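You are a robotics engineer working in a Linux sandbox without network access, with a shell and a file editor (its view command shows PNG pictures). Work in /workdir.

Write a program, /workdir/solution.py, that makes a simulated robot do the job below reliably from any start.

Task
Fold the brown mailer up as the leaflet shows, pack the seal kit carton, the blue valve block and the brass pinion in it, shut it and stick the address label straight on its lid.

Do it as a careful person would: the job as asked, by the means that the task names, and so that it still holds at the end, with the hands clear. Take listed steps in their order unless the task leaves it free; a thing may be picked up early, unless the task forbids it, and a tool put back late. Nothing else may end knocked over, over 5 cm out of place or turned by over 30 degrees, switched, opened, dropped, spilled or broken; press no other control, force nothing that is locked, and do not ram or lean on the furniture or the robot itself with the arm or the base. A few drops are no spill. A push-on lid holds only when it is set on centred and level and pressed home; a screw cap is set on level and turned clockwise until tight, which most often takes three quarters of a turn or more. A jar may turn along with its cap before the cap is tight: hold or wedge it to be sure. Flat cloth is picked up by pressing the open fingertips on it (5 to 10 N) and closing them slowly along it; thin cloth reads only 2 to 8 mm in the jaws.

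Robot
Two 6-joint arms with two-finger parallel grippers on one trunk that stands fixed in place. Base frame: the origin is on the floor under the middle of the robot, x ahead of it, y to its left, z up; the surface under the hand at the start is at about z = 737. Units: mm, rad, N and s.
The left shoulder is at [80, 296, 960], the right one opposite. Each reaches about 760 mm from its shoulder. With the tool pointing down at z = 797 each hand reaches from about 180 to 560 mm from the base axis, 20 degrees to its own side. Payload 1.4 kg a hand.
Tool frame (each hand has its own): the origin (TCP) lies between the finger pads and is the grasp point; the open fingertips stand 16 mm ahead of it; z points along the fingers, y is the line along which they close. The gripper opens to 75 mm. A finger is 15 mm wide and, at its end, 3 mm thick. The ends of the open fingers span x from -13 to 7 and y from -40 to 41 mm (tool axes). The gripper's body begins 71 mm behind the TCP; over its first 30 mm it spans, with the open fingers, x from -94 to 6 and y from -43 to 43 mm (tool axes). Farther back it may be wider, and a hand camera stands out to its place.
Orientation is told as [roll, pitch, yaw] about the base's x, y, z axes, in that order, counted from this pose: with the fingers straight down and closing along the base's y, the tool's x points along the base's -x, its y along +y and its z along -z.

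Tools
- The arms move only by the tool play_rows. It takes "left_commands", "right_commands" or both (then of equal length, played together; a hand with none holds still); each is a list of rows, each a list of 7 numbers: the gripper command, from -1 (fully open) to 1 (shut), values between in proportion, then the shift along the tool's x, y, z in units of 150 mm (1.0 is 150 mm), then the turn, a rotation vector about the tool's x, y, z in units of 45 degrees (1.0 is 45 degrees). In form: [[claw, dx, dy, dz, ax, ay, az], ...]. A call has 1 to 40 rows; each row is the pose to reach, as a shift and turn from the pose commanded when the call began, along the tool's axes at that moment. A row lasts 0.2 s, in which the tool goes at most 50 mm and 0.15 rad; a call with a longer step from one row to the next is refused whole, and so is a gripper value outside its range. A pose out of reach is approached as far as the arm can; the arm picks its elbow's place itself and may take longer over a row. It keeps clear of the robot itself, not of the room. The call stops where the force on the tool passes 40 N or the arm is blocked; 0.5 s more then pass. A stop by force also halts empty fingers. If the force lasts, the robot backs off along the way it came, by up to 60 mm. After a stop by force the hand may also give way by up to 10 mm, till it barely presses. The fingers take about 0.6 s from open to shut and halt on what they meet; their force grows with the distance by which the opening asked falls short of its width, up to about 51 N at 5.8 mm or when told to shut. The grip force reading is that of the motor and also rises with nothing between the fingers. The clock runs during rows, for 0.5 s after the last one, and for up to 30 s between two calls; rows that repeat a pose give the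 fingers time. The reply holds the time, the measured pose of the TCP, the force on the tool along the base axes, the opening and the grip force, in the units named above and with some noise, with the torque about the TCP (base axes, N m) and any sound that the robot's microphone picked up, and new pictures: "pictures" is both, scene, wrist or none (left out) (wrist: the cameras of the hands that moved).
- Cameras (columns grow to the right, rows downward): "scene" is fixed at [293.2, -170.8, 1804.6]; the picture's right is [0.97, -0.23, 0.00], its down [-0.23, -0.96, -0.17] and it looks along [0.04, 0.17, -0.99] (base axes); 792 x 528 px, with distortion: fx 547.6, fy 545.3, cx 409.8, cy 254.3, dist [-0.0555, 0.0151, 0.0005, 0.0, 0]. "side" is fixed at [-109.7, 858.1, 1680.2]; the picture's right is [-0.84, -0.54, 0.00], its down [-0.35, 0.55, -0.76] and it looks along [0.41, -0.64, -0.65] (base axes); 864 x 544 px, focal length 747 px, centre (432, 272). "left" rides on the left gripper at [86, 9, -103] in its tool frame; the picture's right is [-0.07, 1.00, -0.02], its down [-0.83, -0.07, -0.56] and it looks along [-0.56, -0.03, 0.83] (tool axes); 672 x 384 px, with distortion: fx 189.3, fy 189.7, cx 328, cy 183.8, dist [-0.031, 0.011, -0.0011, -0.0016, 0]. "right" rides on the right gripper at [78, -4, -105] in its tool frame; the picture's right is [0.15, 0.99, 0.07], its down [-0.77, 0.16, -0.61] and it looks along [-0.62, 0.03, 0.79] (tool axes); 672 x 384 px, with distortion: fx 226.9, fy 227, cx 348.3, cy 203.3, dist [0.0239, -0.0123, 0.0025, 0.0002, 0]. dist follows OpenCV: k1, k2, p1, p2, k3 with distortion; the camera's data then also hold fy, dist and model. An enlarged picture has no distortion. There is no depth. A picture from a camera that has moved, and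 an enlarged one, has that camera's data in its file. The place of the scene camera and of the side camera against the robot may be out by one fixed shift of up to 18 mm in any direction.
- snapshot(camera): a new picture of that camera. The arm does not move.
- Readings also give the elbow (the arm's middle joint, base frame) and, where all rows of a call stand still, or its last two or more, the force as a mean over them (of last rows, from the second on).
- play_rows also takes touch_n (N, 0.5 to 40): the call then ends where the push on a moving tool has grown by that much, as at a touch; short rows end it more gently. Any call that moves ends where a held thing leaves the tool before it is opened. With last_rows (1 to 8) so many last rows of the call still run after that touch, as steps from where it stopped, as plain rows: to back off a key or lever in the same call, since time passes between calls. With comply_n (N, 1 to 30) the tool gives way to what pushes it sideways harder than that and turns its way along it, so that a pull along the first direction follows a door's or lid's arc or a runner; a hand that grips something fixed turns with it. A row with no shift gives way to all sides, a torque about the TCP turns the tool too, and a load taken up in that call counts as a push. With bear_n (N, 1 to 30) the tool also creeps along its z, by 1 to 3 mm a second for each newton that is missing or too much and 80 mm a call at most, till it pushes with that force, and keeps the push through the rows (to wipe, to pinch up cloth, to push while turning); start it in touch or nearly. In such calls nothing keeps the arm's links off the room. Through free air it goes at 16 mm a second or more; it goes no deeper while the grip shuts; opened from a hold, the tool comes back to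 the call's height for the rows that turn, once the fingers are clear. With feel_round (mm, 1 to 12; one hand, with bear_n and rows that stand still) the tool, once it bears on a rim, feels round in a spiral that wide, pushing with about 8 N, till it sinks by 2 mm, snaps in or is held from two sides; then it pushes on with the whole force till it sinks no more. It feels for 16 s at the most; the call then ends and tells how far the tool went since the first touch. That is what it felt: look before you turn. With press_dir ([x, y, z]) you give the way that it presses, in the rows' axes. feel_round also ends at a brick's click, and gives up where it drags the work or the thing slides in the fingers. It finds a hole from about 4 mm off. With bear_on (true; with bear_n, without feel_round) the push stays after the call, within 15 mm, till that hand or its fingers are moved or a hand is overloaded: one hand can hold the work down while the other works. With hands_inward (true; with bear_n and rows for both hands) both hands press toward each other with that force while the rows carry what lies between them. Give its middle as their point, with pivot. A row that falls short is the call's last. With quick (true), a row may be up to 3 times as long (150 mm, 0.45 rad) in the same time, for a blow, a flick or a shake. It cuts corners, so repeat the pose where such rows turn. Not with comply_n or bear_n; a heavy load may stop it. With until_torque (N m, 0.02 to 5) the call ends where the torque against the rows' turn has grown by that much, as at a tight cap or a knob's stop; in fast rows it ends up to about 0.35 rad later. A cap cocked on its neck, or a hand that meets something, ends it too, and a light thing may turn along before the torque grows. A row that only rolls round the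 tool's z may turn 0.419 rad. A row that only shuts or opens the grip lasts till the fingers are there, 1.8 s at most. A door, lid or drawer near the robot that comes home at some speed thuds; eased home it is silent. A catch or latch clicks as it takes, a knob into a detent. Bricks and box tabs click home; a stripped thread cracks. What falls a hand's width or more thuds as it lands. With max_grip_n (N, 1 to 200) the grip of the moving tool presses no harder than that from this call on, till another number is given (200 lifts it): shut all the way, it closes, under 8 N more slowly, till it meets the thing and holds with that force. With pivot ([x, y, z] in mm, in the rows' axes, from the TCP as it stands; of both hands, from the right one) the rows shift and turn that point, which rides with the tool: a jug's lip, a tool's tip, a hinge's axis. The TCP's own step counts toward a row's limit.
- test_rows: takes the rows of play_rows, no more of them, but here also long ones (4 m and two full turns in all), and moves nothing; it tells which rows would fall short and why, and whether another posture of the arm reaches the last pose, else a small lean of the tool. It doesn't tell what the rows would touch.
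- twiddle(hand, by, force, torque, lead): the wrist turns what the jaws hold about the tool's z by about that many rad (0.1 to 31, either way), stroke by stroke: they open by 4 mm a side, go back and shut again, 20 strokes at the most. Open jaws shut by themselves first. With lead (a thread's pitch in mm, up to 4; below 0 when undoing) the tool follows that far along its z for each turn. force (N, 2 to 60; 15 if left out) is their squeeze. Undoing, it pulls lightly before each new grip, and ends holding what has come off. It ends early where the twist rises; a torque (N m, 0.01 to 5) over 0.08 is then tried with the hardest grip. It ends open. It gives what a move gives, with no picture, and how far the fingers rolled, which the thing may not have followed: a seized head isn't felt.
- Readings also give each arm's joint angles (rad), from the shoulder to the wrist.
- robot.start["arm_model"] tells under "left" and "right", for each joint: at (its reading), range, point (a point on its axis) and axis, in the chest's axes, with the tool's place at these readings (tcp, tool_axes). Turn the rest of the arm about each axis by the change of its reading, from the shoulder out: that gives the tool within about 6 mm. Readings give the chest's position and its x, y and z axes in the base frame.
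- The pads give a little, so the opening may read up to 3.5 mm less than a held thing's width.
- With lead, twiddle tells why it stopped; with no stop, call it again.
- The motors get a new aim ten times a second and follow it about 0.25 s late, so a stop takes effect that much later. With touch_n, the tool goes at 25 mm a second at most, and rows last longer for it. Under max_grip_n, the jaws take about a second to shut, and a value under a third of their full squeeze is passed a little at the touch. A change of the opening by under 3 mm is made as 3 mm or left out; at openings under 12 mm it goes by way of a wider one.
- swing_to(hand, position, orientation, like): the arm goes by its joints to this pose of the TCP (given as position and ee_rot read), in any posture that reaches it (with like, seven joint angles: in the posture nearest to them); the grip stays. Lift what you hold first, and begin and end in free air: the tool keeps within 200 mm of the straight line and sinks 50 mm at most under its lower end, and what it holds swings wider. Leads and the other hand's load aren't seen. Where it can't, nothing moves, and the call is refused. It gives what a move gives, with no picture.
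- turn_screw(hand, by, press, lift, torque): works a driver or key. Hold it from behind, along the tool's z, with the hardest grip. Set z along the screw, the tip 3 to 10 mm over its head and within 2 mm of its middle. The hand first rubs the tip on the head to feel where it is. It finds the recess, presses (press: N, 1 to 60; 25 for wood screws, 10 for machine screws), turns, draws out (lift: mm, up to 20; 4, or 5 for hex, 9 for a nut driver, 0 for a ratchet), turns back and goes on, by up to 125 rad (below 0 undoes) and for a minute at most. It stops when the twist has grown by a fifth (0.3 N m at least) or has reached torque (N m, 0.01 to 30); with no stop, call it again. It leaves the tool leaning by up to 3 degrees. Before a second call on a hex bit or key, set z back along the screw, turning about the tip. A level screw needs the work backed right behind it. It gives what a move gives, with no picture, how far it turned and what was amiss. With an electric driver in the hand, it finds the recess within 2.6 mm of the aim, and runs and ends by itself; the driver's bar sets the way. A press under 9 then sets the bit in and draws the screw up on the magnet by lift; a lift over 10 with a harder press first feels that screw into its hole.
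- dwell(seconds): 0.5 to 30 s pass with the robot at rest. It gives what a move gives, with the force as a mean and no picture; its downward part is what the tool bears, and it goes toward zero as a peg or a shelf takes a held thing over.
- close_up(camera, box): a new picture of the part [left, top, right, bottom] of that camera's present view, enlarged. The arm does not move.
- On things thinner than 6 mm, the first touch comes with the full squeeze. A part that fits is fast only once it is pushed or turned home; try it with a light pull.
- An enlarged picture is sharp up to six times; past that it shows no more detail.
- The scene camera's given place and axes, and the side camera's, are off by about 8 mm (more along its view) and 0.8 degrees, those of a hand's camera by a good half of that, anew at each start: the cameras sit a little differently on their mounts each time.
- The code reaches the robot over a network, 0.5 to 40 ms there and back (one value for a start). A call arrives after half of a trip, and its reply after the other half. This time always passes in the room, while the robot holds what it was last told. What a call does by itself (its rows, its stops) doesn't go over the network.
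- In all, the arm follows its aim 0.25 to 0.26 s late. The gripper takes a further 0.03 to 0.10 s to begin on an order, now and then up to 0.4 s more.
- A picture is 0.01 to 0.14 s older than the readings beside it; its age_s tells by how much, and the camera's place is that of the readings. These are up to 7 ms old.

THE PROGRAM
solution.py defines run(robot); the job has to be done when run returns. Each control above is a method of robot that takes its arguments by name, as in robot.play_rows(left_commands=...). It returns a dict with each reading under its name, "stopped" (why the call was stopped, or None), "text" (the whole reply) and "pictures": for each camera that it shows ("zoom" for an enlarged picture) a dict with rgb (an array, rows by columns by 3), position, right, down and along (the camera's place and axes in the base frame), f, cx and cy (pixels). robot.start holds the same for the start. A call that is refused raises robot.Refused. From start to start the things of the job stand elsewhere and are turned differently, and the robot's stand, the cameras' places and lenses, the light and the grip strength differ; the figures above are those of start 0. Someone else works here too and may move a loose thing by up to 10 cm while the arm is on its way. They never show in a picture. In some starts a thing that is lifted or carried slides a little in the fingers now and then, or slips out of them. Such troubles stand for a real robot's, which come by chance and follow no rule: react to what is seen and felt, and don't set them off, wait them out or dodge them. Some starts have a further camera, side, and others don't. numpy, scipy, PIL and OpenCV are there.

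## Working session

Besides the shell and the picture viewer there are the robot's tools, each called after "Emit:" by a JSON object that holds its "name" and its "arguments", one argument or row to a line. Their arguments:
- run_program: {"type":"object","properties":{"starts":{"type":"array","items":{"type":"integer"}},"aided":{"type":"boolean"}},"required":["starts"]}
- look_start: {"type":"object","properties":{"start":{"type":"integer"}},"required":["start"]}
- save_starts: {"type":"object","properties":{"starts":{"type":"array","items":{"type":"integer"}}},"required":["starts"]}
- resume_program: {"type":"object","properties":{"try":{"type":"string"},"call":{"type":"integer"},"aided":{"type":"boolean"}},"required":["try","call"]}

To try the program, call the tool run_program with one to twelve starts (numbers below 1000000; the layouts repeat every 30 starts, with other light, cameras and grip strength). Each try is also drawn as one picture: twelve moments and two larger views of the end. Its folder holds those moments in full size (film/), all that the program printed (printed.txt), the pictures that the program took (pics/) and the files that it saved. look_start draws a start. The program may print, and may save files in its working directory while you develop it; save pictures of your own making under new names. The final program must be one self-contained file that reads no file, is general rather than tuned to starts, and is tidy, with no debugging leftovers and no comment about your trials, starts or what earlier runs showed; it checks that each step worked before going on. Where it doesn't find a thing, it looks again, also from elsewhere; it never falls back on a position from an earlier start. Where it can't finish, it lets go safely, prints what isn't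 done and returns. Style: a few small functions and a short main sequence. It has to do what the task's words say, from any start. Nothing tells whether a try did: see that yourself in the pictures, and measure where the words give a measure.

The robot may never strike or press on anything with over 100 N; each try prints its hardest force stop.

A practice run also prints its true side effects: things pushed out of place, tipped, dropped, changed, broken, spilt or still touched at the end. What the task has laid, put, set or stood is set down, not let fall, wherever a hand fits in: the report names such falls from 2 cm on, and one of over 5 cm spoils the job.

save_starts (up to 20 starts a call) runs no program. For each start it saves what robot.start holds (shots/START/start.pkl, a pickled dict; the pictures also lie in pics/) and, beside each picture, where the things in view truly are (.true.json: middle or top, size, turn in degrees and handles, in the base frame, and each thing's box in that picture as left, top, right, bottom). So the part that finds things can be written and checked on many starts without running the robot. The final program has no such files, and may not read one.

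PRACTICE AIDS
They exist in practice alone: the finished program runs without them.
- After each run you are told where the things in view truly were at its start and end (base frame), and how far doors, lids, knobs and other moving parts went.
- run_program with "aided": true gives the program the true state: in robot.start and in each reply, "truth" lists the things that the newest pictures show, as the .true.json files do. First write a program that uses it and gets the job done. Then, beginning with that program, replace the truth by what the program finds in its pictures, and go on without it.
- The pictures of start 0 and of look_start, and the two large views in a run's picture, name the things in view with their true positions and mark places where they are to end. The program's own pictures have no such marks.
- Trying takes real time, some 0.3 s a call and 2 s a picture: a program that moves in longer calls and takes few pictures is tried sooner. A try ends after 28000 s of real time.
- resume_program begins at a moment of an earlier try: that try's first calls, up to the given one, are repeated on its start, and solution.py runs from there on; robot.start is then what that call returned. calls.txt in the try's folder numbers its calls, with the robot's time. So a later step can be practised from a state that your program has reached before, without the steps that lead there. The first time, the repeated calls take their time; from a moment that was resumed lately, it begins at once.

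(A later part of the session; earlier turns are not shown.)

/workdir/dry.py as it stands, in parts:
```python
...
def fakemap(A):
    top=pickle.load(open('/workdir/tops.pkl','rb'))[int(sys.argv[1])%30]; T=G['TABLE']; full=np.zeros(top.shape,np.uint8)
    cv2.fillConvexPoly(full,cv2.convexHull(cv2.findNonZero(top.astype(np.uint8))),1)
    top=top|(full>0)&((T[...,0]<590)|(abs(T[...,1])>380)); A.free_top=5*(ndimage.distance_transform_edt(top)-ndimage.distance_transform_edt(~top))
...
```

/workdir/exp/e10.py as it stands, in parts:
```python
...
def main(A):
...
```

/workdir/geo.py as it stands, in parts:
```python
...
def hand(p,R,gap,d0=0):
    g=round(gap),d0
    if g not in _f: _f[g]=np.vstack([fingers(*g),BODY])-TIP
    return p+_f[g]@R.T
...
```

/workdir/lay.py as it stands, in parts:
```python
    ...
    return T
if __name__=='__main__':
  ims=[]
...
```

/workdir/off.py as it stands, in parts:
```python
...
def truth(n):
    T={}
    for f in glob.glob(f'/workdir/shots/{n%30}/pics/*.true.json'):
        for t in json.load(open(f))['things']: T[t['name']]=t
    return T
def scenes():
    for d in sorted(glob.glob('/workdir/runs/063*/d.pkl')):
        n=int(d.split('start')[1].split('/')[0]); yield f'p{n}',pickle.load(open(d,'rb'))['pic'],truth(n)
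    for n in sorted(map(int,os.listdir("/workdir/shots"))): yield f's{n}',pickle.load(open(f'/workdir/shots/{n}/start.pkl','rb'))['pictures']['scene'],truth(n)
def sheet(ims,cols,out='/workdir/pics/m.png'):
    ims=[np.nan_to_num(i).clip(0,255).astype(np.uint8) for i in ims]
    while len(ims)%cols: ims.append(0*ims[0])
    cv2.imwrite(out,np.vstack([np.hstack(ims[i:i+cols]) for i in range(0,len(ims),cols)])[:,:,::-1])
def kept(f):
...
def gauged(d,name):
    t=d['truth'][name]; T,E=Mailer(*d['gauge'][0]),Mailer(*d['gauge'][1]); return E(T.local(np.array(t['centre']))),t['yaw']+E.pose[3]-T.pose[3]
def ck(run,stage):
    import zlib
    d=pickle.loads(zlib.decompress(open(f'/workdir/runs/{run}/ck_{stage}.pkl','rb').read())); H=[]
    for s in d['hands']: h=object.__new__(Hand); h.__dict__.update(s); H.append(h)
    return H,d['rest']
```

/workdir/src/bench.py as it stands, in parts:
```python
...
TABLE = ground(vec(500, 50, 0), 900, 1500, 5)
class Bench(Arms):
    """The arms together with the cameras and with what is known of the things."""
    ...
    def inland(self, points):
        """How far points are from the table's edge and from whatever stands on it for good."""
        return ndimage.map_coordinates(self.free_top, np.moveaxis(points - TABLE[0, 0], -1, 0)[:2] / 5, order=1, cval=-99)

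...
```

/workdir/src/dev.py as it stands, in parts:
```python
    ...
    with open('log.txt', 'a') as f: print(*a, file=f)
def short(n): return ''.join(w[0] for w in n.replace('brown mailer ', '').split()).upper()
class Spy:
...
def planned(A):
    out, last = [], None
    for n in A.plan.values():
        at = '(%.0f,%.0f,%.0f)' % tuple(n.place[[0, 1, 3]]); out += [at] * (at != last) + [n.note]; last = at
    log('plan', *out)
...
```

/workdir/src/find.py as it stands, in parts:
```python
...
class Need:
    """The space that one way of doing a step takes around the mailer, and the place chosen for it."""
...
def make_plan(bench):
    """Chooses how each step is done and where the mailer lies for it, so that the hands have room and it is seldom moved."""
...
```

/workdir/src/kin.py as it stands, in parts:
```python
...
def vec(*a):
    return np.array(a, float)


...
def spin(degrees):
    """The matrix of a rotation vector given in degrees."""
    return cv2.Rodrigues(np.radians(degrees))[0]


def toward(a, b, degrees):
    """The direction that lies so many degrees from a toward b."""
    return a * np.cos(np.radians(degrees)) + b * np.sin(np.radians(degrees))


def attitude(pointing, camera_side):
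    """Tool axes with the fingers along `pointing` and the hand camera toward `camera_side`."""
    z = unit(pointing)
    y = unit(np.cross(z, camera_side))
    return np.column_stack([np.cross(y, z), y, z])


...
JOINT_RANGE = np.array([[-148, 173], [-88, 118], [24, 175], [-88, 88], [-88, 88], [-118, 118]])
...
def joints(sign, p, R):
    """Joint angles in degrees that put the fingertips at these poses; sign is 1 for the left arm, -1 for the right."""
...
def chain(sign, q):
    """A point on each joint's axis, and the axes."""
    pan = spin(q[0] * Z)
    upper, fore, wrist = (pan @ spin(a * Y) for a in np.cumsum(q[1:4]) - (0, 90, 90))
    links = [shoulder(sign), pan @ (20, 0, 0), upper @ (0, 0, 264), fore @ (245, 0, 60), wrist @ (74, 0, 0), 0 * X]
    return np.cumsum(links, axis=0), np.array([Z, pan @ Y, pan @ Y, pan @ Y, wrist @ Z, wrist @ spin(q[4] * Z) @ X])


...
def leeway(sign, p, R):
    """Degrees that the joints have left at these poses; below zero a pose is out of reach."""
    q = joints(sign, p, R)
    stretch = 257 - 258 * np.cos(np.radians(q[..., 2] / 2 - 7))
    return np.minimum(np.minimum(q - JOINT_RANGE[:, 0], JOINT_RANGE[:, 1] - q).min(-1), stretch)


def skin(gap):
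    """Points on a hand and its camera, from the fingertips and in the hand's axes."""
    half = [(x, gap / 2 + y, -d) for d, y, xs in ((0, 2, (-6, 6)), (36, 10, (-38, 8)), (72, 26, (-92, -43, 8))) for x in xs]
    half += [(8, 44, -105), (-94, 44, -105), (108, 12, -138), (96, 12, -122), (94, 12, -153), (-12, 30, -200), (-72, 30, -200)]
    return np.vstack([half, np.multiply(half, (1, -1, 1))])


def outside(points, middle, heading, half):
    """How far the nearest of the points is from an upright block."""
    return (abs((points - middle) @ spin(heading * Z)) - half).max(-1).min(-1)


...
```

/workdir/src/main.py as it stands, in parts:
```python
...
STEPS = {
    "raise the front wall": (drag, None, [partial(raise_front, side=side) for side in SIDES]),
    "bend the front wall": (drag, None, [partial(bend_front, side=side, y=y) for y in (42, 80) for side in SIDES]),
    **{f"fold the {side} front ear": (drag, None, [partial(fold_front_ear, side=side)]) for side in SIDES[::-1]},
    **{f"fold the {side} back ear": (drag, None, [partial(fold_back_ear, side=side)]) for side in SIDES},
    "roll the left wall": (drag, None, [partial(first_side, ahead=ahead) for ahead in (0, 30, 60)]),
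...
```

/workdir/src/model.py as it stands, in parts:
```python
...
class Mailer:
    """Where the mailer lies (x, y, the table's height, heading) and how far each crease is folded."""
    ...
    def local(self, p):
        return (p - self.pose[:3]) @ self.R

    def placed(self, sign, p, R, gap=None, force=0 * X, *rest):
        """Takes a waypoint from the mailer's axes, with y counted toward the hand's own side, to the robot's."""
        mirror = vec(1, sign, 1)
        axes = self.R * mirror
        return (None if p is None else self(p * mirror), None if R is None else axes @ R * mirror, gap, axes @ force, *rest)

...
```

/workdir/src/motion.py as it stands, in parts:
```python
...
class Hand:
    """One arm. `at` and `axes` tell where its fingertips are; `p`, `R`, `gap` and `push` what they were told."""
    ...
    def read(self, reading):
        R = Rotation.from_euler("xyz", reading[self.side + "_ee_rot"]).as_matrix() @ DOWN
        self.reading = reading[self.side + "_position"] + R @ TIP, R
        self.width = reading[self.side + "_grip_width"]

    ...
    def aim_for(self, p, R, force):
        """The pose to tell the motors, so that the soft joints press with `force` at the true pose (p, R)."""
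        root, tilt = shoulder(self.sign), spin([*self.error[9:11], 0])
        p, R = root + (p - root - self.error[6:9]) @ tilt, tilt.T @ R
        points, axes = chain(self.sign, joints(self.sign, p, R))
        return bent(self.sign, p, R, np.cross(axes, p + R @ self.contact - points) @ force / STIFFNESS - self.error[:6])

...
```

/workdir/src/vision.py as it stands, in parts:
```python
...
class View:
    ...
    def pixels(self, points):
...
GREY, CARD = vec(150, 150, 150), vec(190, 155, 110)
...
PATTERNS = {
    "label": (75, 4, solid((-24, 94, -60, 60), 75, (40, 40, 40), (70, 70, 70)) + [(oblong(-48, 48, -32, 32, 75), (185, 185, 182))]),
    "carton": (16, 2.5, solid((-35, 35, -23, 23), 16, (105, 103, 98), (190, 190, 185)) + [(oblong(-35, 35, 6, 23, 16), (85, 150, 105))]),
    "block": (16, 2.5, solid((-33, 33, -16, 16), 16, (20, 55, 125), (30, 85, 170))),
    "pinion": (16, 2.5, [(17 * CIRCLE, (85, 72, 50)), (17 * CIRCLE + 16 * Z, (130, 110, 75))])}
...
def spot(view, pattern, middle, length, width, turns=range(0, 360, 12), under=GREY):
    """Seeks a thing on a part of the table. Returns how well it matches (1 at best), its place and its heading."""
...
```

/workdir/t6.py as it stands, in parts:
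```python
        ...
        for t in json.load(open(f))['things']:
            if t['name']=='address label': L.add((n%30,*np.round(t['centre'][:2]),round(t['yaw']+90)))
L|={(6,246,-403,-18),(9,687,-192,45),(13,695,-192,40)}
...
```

```bash
cd /workdir && cat > plans.py <<'E'
"""plans.py [layouts]: offline plan for each layout"""
from off import *
import types
def state(*a,**k): pass
shot=keep=log=state
exec(open('src/main.py').read())
def planned(A):
    out, last = [], None
    for n in A.plan.values():
        at = '(%.0f,%.0f,%.0f)' % tuple(n.place[[0, 1, 3]]); out += [at] * (at != last) + [n.note]; last = at
    A.text=' '.join(out)
def bench(n):
    r=types.SimpleNamespace(start=pickle.load(open(f'shots/{n}/start.pkl','rb'))); B=Bench(r); T=truth(n); m,l=T['brown mailer'],T['address label']
    B.box=Mailer(*m['centre'][:2],m['centre'][2]-1.5,m['yaw']+90); label=B.label; label.pose[:]=*l['centre'],l['yaw']+90
    top=pickle.load(open('/workdir/tops.pkl','rb'))[n%30]; full=np.zeros(top.shape,np.uint8)
    cv2.fillConvexPoly(full,cv2.convexHull(cv2.findNonZero(top.astype(np.uint8))),1)
    top=top|(full>0)&((TABLE[...,0]<590)|(abs(TABLE[...,1])>380)); B.free_top=5*(ndimage.distance_transform_edt(top)-ndimage.distance_transform_edt(~top))
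    B.blocks=B.blocks+[(label.pose[:3] + 23 * toward(X, Y, label.pose[3]) - 75 * Z, label.pose[3], (71, 60, 75))]
    label.camera_side=1
    return B
def one(n):
    B=bench(n); make_plan(B); b=B.box
    ahead=next(d for d in range(0,400,5) if B.inland(b(vec((336+d,-70,0),(336+d,70,0)))).min()<0 or d>390); near=next(x for x in range(60,400,5) if B.inland(vec((x,b.pose[1],0)))>0)
    return f'{n} {b.pose[[0,1,3]].round()} +{ahead} e{near} '+B.text
if __name__=='__main__':
    from multiprocessing import Pool
    for s in Pool(2).imap(one,list(map(int,sys.argv[1:])) or range(30)): print(s.replace('.','').replace('  ',' '),flush=True)
E
export OMP_NUM_THREADS=1 OPENBLAS_NUM_THREADS=1; time timeout 570 python3 plans.py > plans.txt; cat plans.txt
```

```text
multiprocessing.pool.RemoteTraceback: 
"""
Traceback (most recent call last):
  File "/workdir/plans.py", line 22, in one
    B=bench(n); make_plan(B); b=B.box
                ~~~~~~~~~^^^
  File "find", line 136, in make_plan
NameError: name 'STEPS' is not defined
"""

The above exception was the direct cause of the following exception:

Traceback (most recent call last):
  File "/workdir/plans.py", line 27, in <module>
    for s in Pool(2).imap(one,list(map(int,sys.argv[1:])) or range(30)): print(s.replace('.','').replace('  ',' '),flush=True)
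             ~~~~~~~~~~~~^^^^^^^^^^^^^^^^^^^^^^^^^^^^^^^^^^^^^^^^^^^^^^
NameError: name 'STEPS' is not defined

real	0m0.407s
user	0m0.315s
sys	0m0.096s
```

```bash
cd /workdir && sed -i "s/^from off import \*/exec(open('off.py').read())/" plans.py; export OMP_NUM_THREADS=1 OPENBLAS_NUM_THREADS=1; time timeout 570 python3 plans.py > plans.txt; cat plans.txt
```

```text
0 [382 15 -6] +30 e170 (370,20,-10) 10b 13b 17 12 14 13 14b (450,40,10) 10 11 11 6 5 (450,20,15) 8
1 [401 -76 14] +10 e190 (390,-20,5) 10a 12a 12 13 12 12 11b 17 14 14 12 (430,-20,0) 9 (440,-40,10) 6
2 [339  9 -12] +10 e140 (330,-20,-20) 5b (330,-60,-30) 6d (330,-20,0) 5 (320,-20,-5) 3 9 9 9c (420,0,0) 15 12 12 11 9 (430,0,15) 7
3 [394 -4 -13] +45 e230 (390,0,-5) 10b 21a 24 22 24 10 9a 9 8 8 7 5 (430,0,15) 7
4 [ 427 -113 -22] +25 e240 (400,0,-5) 15b 23a 29 29 19 (400,20,0) 13 11a 21 21 21 19 7 (430,0,15) 7
5 [429 -20 -25] +55 e255 (400,20,-5) 15b 20a 25 25 16 (400,20,0) 13 11a 7 12 12 11 8 (430,0,15) 7
6 [317 80 -24] +65 e150 (360,60,15) 11a 9c (340,40,0) 12 12 14 14 14c (430,20,0) 32 12 12 11 9 (450,20,15) 8
7 [370 -35 -10] +10 e140 (360,-20,-15) 11b 11d (340,-20,0) 12 12 15 15 15c (410,-20,-5) 19 24 24 16 9 (430,0,15) 7
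8 [347 216  4] +95 e190 (390,160,15) 10a 15a 15 15 (320,120,10) 4 5 (350,160,-5) 1a (450,20,5) 16 11 11 8 9 (450,20,15) 8
9 [391 168  6] +70 e205 (390,60,-5) 10b 10a 10 10 10 10 10a (440,20,0) 25 15 15 14 10 (450,20,15) 8
10 [453 -72 42] +85 e260 (390,-20,5) 10a 17a 25 25 12 20 11b 16 24 24 21 (420,-20,0) 8 (430,0,15) 7
11 [410 33 -17] +85 e245 (390,0,-5) 10b 21a 29 23 24 10 8a 9 27 27 19 5 (430,0,15) 7
12 [384 35 -14] +10 e175 (360,20,-10) 5b 8d 12 7 12 12 12c (420,80,5) 12 14 14 12 4 (430,60,20) 8
13 [393 132 -2] +75 e240 (390,60,-5) 10b 12a 15 14 12 15 11a (440,20,0) 28 10 10 9 9 (450,20,15) 8
14 [363 14 19] +40 e190 (370,20,-10) 10b 11b 11 12 11 11 11b (400,40,-10) 9 (430,20,0) 13 13 9 9 (450,20,15) 8
15 [370 93  1] +10 e175 (360,60,15) 9a 9c (340,60,0) 12 12 12 12 9c (420,20,0) 13 26 26 22 8 (450,20,15) 8
16 [252 132 17] +85 e80 (350,180,25) 6a 4a (320,80,5) 4 (320,40,-5) 4 (310,40,-5) 10 10 8c (450,20,5) 10 13 13 10 10 (450,20,15) 8
17 [334 -25 14] +10 e175 (360,60,15) 12a 9c (330,60,0) 7 7 9 9 9c (420,20,0) 24 19 19 12 9 (450,20,15) 8
real	9m30.008s
user	0m0.252s
sys	0m0.027s
```

```bash
cd /workdir && python3 - <<'E'
from off import *
for f in sorted(glob.glob('runs/074_start81/k*.pkl')):
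    d=pickle.load(open(f,'rb')); t=d['truth']; print(f[-7:],[ (np.round(t[n]['centre']),t[n]['tilt']) for n in ('address label','label feeder') if n in t])
ims=[cv2.resize(cv2.imread(f)[:,:,::-1],(466,300)) for f in sorted(glob.glob('runs/074_start81/film/*'))[3:12]]
print(sorted(os.listdir('runs/074_start81/film')))
sheet(ims,3)
E
```

```text
k01.pkl [(array([ 359., -210.,  810.]), 0), (array([ 394., -206.,  772.]), 0)]
k02.pkl [(array([ 359., -210.,  810.]), 0), (array([ 394., -206.,  772.]), 0)]
k03.pkl [(array([ 359., -210.,  810.]), 0), (array([ 394., -206.,  772.]), 0)]
k04.pkl [(array([ 359., -210.,  810.]), 0), (array([ 394., -206.,  772.]), 0)]
k05.pkl [(array([ 359., -210.,  810.]), 0), (array([ 394., -206.,  772.]), 0)]
k06.pkl [(array([ 330., -419.,  735.]), 179), (array([ 364., -427.,  773.]), 179)]
k07.pkl [(array([ 330., -419.,  735.]), 179), (array([ 364., -427.,  773.]), 179)]
k08.pkl [(array([ 330., -419.,  735.]), 179), (array([ 364., -427.,  773.]), 179)]
k09.pkl [(array([ 330., -419.,  735.]), 179), (array([ 364., -427.,  773.]), 179)]
k10.pkl [(array([ 330., -419.,  735.]), 179), (array([ 364., -427.,  773.]), 179)]
k11.pkl [(array([ 330., -419.,  735.]), 179), (array([ 364., -427.,  773.]), 179)]
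k12.pkl [(array([ 330., -419.,  735.]), 179), (array([ 364., -427.,  773.]), 179)]
k13.pkl [(array([ 330., -419.,  735.]), 179), (array([ 364., -427.,  773.]), 179)]
['00_0s.png', '01_15s.png', '02_32s.png', '03_65s.png', '04_81s.png', '05_103s.png', '06_123s.png', '07_154s.png', '08_183s.png', '09_218s.png', '10_272s.png', '11_317s.png']
```

View /workdir/pics/m.png

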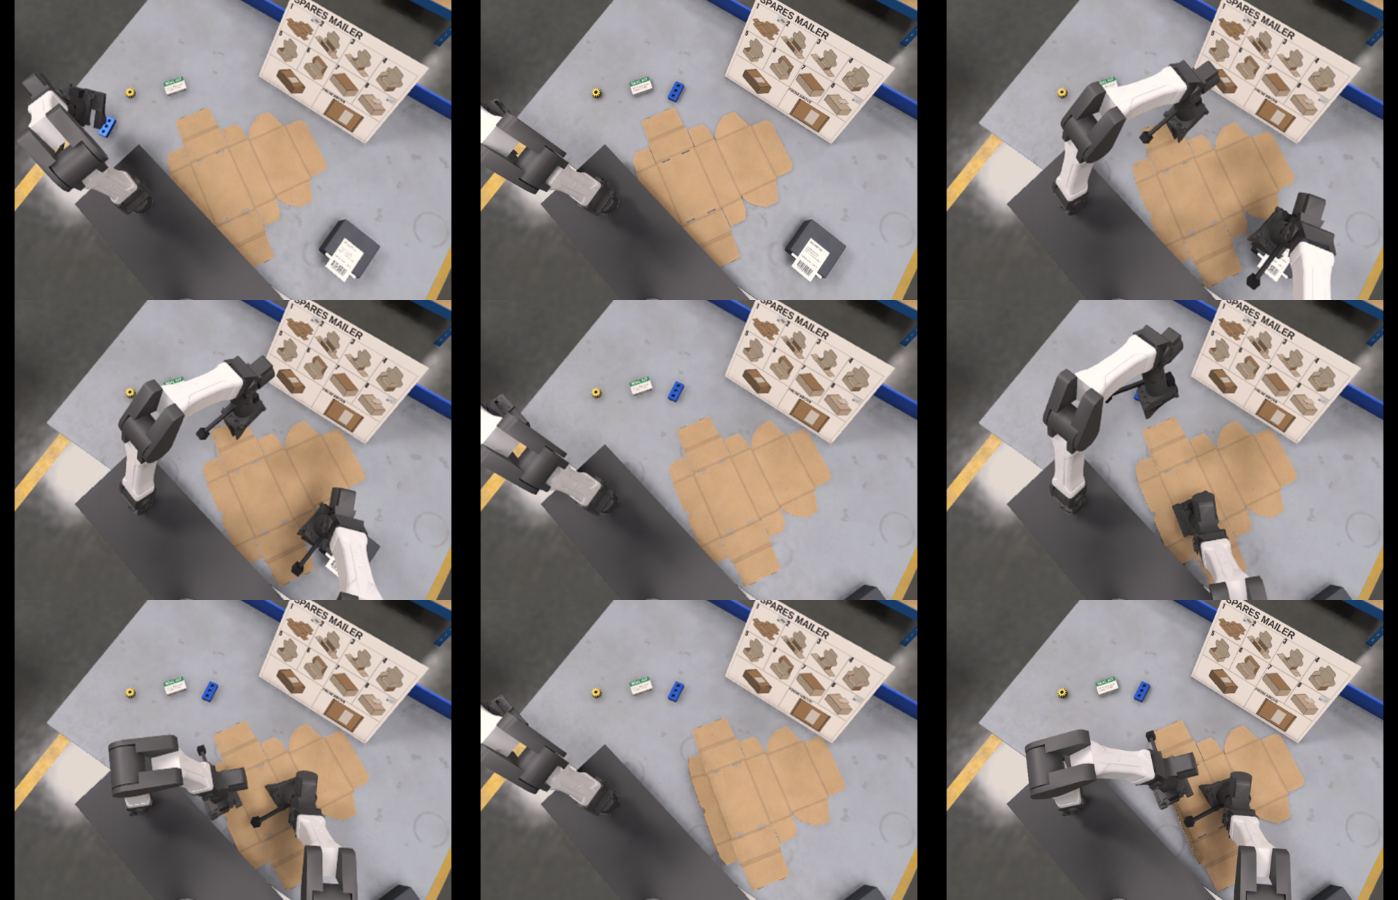

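```bash
cd /workdir && ./lg 074_start70 label end 150 | grep -vE '^NOTE [0-9]+ [0-9]+ right' | head -14; python3 - <<'E'
from off import *
for n in 0,1,2:
  s=pickle.load(open(f'shots/{n}/start.pkl','rb'))
  for side in 'left','right':
    h=Hand(side,s); print(joints(h.sign,*h.reading),np.degrees(s[side+'_joint angles']))
print([np.degrees(j['range']) for j in s['arm_model']['left']['joints']],[j['axis'] for j in s['arm_model']['left']['joints']], chain(1,joints(1,*Hand('left',s).reading))[1])
H,rest=ck('074_start70','label'); h=H[1]; box=Mailer(425,0,740,17); far=vec(46,0,75); print(h.error[:6])
for cs in 1,-1:
  for p in far+(-60,0,90), far + 81 * toward(-X, Z, 47) + 8 * Z,far + 79 * toward(-X, Z, 4):
    R = attitude(toward(X, -Z, 30), Y * cs * h.sign); print(cs,joints(-1,*h.aim_for(*box.placed(-1,p,R)[:2],0*X)))
E
```

```text
#### 074_start70
== label call 375
 loc k38 0.97 [411. 0. 7.] err [-0.5 1. 0.3]
[drag] 587 l=(-5,81,69 e 2,1,6 w0 F-1.5,-1.4,-5.4 N6) r=(32,-92,69 e -7,6,6 w0 F1.6,0.3,-5.7 N14) box=430,-1,740,17,0 carton=22,-40,10,-170,0 block=6,
[drag] 588 l=(-5,81,69 e 4,2,6 w0 F-1.5,-1.1,-5.0 N6) r=(31,-89,69 e -19,13,6 w0 F0.9,1.3,-6.1 N7)
 loc k39 0.97 [426. -1. 17.] err [-0.5 0.7 0.3]
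 label 0.77 n1 [615. -381.] 18 err [-1.2 3.4] 1
 label 1.00 n0 [614. -383.] 17 err [-1.8 1.7] -0
grip (70, 1)
[start] 609 l=(-245,646,218 e -1,-2,0 w14 F-0.2,-0.1,0.1 N2) r=(36,-420,71 e 2,-0,-2 w59 F0.4,0,-0.7 N4)
[peeled] 628 r=(73,-411,147 e 33,-9,39 w0 F-3.5,-0.1,4.6 N4) label=83,-423,74,-90,0
NOTE 3 3 stopped in row 3 (right hand): the arm was blocked; the commanded pose is now the measured one
RETRY Failed('stopped in row 3 (right hand): the arm was blocked; the commanded pose is now the measured one') carry_out:1520 stick_label:1460
[exc] 631 l=(-245,645,218 e 0,0,0 w14 F0.0,0.0,0.0 N1) r=(168,-244,164 e 0,0,0 w0 F0.0,0.0,0.0 N1)
[-11.8   8.1  86.6  86.3   0.1 -11.7] [11.8  8.1  0.  86.6 86.3 90.1 11.8]
[-21.7   5.6  99.2  75.   -0.6 -21.6] [-21.7   5.6   0.   99.2  75.   90.6 -21.6]
[32.4  5.  96.1 78.4  0.7 32.2] [-32.4   5.1   0.   96.1  78.4  90.7 -32.1]
[30.8 15.3 93.7 70.5  0.3 30.6] [30.8 15.2  0.  93.7 70.5 89.7 30.6]
[42.1  3.7 96.2 79.4  0.7 41.9] [-42.1   3.8   0.   96.1  79.5  90.7 -41.9]
[34.7 22.1 83.3 75.6  0.2 34.4] [34.7 22.1  0.  83.2 75.6 89.8 34.4]Traceback (most recent call last):
  File "<stdin>", line 6, in <module>
KeyError: 'joints'
```

```bash
cd /workdir && python3 - <<'E'
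from off import *
ims=[]
for n in 71,72,70:
    for f in sorted(glob.glob(f'runs/074_start{n}/k*.pkl'))[::-1]:
        d=kept(f)
        if d['views'][0].hand and d['views'][0].hand.side=='right': ims.append(d['views'][0].data['rgb']); print(f); break
for n in 71,72:
    d=kept(sorted(glob.glob(f'runs/074_start{n}/k*.pkl'))[-1]); v=d['views'][0]; u=v.pixels(d['box'](0,0,75)).astype(int); print(v.rgb.shape)
    ims.append(cv2.resize(v.data['rgb'][u[1]-150:u[1]+150,u[0]-150:u[0]+150],(336,384)))
sheet(ims[:3]+[np.hstack(ims[3:])],2)
E
```

```text
runs/074_start71/k39.pkl
runs/074_start72/k39.pkl
runs/074_start70/k40.pkl
(524, 792, 3)
(524, 792, 3)
```

View /workdir/pics/m.png

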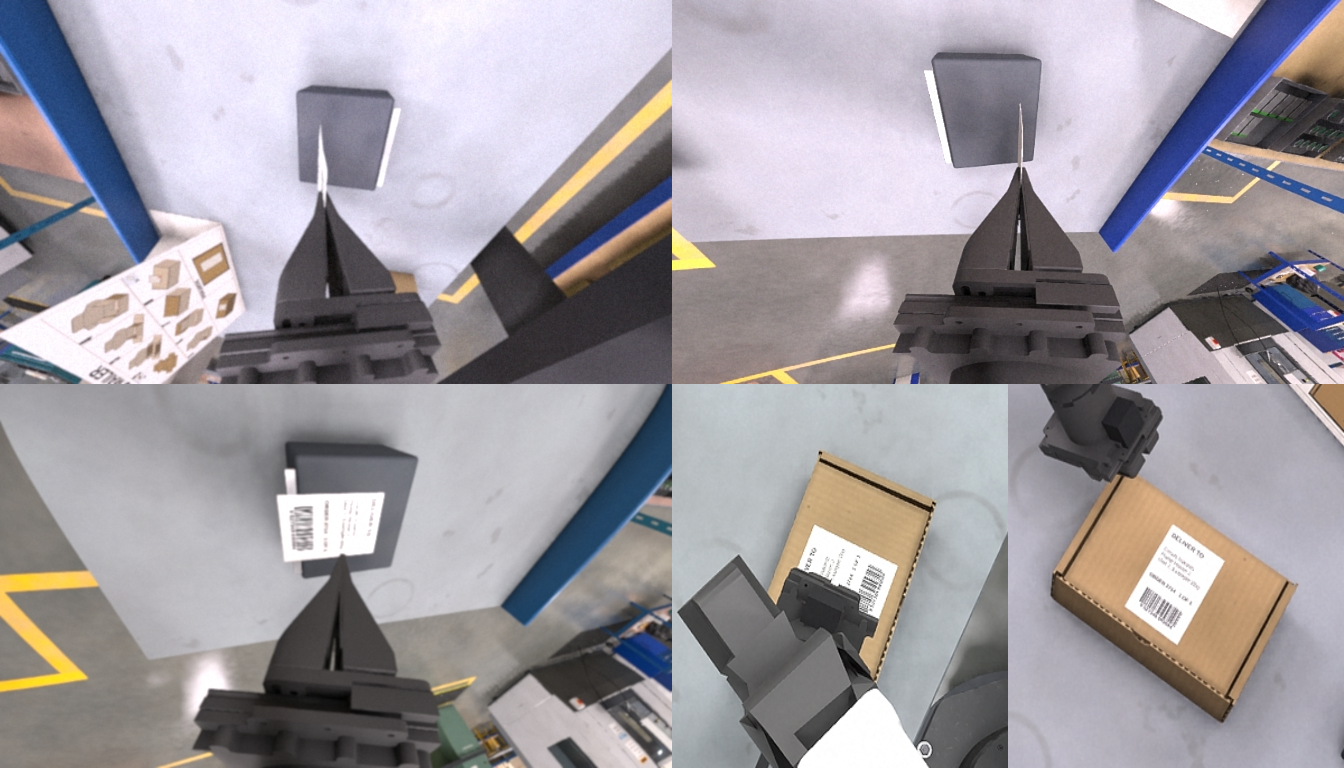

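```bash
cd /workdir && cat > lim.py <<'E'
"""lim.py 'step substring' : map of room and what limits it"""
exec(open('plans.py').read().split("def one")[0])
B=bench(0); B.blocks=B.blocks[:-1]; z=740; B.box.pose[2]=z
def needs():
    box=Mailer(390,0,z,0)
    for name,st in STEPS.items():
        ns=[Need(B,box,w) for w in st[2]]; box.fold=ns[0].fold
        yield name,ns
def why(n,place):
    R=spin(place[3]*Z); best=(99,)
    for sign in 1,-1:
        ps=[q for q in n.poses if q[0]==sign]
        if not ps: continue
        P=place[:3]+np.array([q[1] for q in ps])@R.T; A=R@np.array([q[2] for q in ps]); l=leeway(sign,P,A)
        o=np.array([min(outside(p+skin(q[3])@a.T,*b) for b in B.blocks)/2-5 for p,a,q in zip(P,A,ps)])
        i=np.minimum(l,o).argmin(); q=joints(sign,P[i],A[i]); j=np.minimum(q-JOINT_RANGE[:,0],JOINT_RANGE[:,1]-q)
        best=min(best,(min(l[i],o[i]),'LR'[sign<0]+('c' if o[i]<l[i] else 'f' if j.min()>l[i]+.01 or j.argmin()==2 and q[2]<90 else str(j.argmin()+1)),tuple(int(v) for v in ps[i][1].round())))
    return best
if __name__=='__main__':
  B.label.camera_side=int(os.environ.get('CS',1))
  for name,ns in needs():
    if not any(a in name for a in sys.argv[1].split(',')): continue
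    print('##',name); keys={}
    for h in map(int,sys.argv[2:] or [0]):
        for x in map(int,os.environ.get('XS','420,380,340,300,270').split(',')):
            row=[]
            for y in 240,160,80,0,-80:
                r,k=max((why(n,vec(x,y,z,h)),k) for k,n in enumerate(ns)); key=keys.setdefault((r[1],r[2]),len(keys)) if r[0]<10 else ''
                row.append(f"{r[0]:.0f}{'abcdef'[k]}{key}".ljust(6))
            print(h,x,*row)
    print('; '.join(f'{v}={k[0]}{k[1]}'.replace(' ','') for k,v in keys.items()))
E
time python3 lim.py raise,bend,'right front','right back',roll 0
```

```text
## raise the front wall
0 420 -7b0   13b    15b    15a    15a   
0 380 3b1    -5a2   -5a2   -5a2   -5a2  
0 340 -7b3   -15b4  -23a5  -23a5  -23a5 
0 300 -7b6   -15b4  -27a5  -27a5  -27a5 
0 270 -8b7   -25b8  -27a5  -27a5  -27a5 
0=Rf(-25,-55,133); 1=Lc(-114,162,-2); 2=Rc(-110,-136,24); 3=Lc(-97,145,-6); 4=Lc(-110,136,24); 5=Rc(-110,-152,15); 6=Lc(-90,121,-1); 7=Lc(-84,83,50); 8=Lc(-98,140,47)
## bend the front wall
0 420 -15d0  -1c1   13b    23d    13a   
0 380 -11c1  2c1    14c    16a    14d   
0 340 -7c1   -4a2   -4a2   -4a2   -4a2  
0 300 -24a2  -24a2  -24a2  -24a2  -24a2 
0 270 -34a2  -34a2  -34a2  -34a2  -34a2 
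0=L6(-40,230,170); 1=L4(-40,230,170); 2=Rc(-127,-51,-9)
## fold the right front ear
0 420 -10a0  3a0    18a    33a    18a   
0 380 -14a0  -0a0   17a    25a    17a   
0 340 -19a0  -4a0   12a    12a    12a   
0 300 -24a0  -10a0  -8a1   -8a1   -8a1  
0 270 -30a0  -15a0  -14a1  -14a1  -14a1 
0=L6(-40,230,170); 1=Lc(-112,100,14)
## fold the right back ear
0 420 -12a0  -9a1   -9a1   3a1    10a   
0 380 -15a0  -9a1   5a2    21a    23a   
0 340 -20a0  -9a2   10a0   27a    27a   
0 300 -25a0  -13a0  6a0    26a    27a   
0 270 -29a0  -17a0  3a0    18a    18a   
0=L6(-40,230,170); 1=Rf(90,-140,114); 2=Rf(89,-72,48)
## roll the left wall
0 420 -9b0   -9c0   -9c1   1a2    -9c3  
0 380 -9c0   -9c0   7a4    18b    1c2   
0 340 -9c0   -9c4   4c5    17c    17c   
0 300 -9c0   -9c5   -3c6   -3c6   -3c6  
0 270 -18c6  -18c6  -18c6  -18c6  -18c6 
0=Rf(66,-106,135); 1=Rf(66,-106,118); 2=Lf(104,106,84); 3=Lf(104,106,119); 4=Rf(66,-106,100); 5=Rf(122,-110,34); 6=Lc(11,145,-49)
## roll the right wall
0 420 -9a0   26a    30a    30a    29a   
0 380 3a0    10a    10a    10a    10a   
0 340 -10a1  -10a1  -10a1  -10a1  -10a1 
0 300 -28a1  -28a1  -28a1  -28a1  -28a1 
0 270 -35a1  -35a1  -35a1  -35a1  -35a1 
0=Rf(25,-76,103); 1=Rc(-39,-147,-35)
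real	0m4.782s
user	0m4.938s
sys	0m0.040s
```

```bash
cd /workdir && XS=470,440,410 python3 lim.py shut,stick,pinion 0; XS=470,440,410 CS=-1 python3 lim.py stick 0
```

```text
## pack the pinion
0 470 -6a0   -1a0   1a0    1a0    -2a0  
0 440 -1a0   3a0    4a0    4a0    2a0   
0 410 -2a1   5a0    6a0    6a0    5a0   
0=L4(-71,234,253); 1=L6(-20,240,150)
## shut the lid
0 470 -28a0  -22a0  -9a1   11a    1a2   
0 440 -30a0  -14a3  -0a4   11a    -1a2  
0 410 -33a0  -13a5  -2a5   7a6    -2a2  
0=L4(30,230,200); 1=Rf(-12,-3,242); 2=L6(41,62,222); 3=L4(68,152,284); 4=R6(50,-61,161); 5=R6(41,-64,159); 6=L4(24,62,203)
## stick the label on
0 470 -26a0  -22a0  -15a0  -8a0   -9a1  
0 440 -31a0  -27a0  -21a0  -13a0  -3a0  
0 410 -37a0  -32a0  -27a0  -19a0  -9a0  
0=R6(-74,0,87); 1=Lf(43,0,80)
## stick the label on
0 470 -10a0  3a0    11a    13a    -9a1  
0 440 -11a0  3a0    11a    13a    8a1   
0 410 -9a2   4a0    12a    13a    10a0  
0=R4(-390,-540,220); 1=Lf(43,0,80); 2=Rf(-14,0,165)
```

```bash
cd /workdir && cat > t7.py <<'E'
from off import *
NM=dict(carton='seal kit carton',block='blue valve block',pinion='brass pinion'); ims=[]
for n in 66,69,70,71,72,73:
    ds=[d for d in map(kept,sorted(glob.glob(f'runs/074_start{n}/k*.pkl'))) if len(d['views'])==1 and d['box'].fold['right inner']==90 and d['box'].fold['lid']<1]
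    hv=[d for d in ds if d['views'][0].hand and abs(d['box'].local(d['views'][0].hand.at)[1])<100]
    out=[]
    for k,d in enumerate(hv+[ds[-1]]):
        v,b=d['views'][0],d['box']
        for i,name in enumerate(NM):
            s,p,h=spot(v,PATTERNS[name],b(0,0,3),100,170,under=CARD); e=np.linalg.norm((p-gauged(ds[-1],NM[name])[0])[:2])
            out.append(f'{s:.2f}'+(f'/{e:.0f}' if i<=k else '-'))
        out.append('|')
        if n in (66,70,72): ims.append(cv2.resize(v.data['rgb'],(350,220)))
    print(n,*out)
sheet(ims,4)
E
python3 t7.py
```

```text
66 0.23/13 0.17- -0.53- | 0.18/5 -0.25/10 -1.42- | 0.17/3 -0.23/2 -0.16/109 | 0.55/1 0.71/1 -1.82/103 |
69 0.07/12 -0.00- -1.00- | 0.01/3 -0.07/21 -0.82- | 0.22/3 0.13/93 -1.95/68 | 0.40/99 0.69/2 -1.66/113 |
70 0.43/96 0.60- -1.53- |
71 0.09/44 0.10- -0.46- | 0.08/47 0.18/50 -0.71- | 0.27/48 0.23/40 -0.43/83 | 0.25/92 0.34/1 0.04/121 |
72 0.07/121 -0.03- -0.70- | 0.02/4 0.06/4 -0.87- | 0.25/2 0.16/4 -0.33/120 | -0.36/1 0.68/2 -0.51/117 |
73 0.10/5 0.03- -0.63- | 0.19/3 0.17/1 -0.37- | 0.05/3 -0.64/4 0.02/116 | 0.24/90 0.53/0 -0.33/109 |
```

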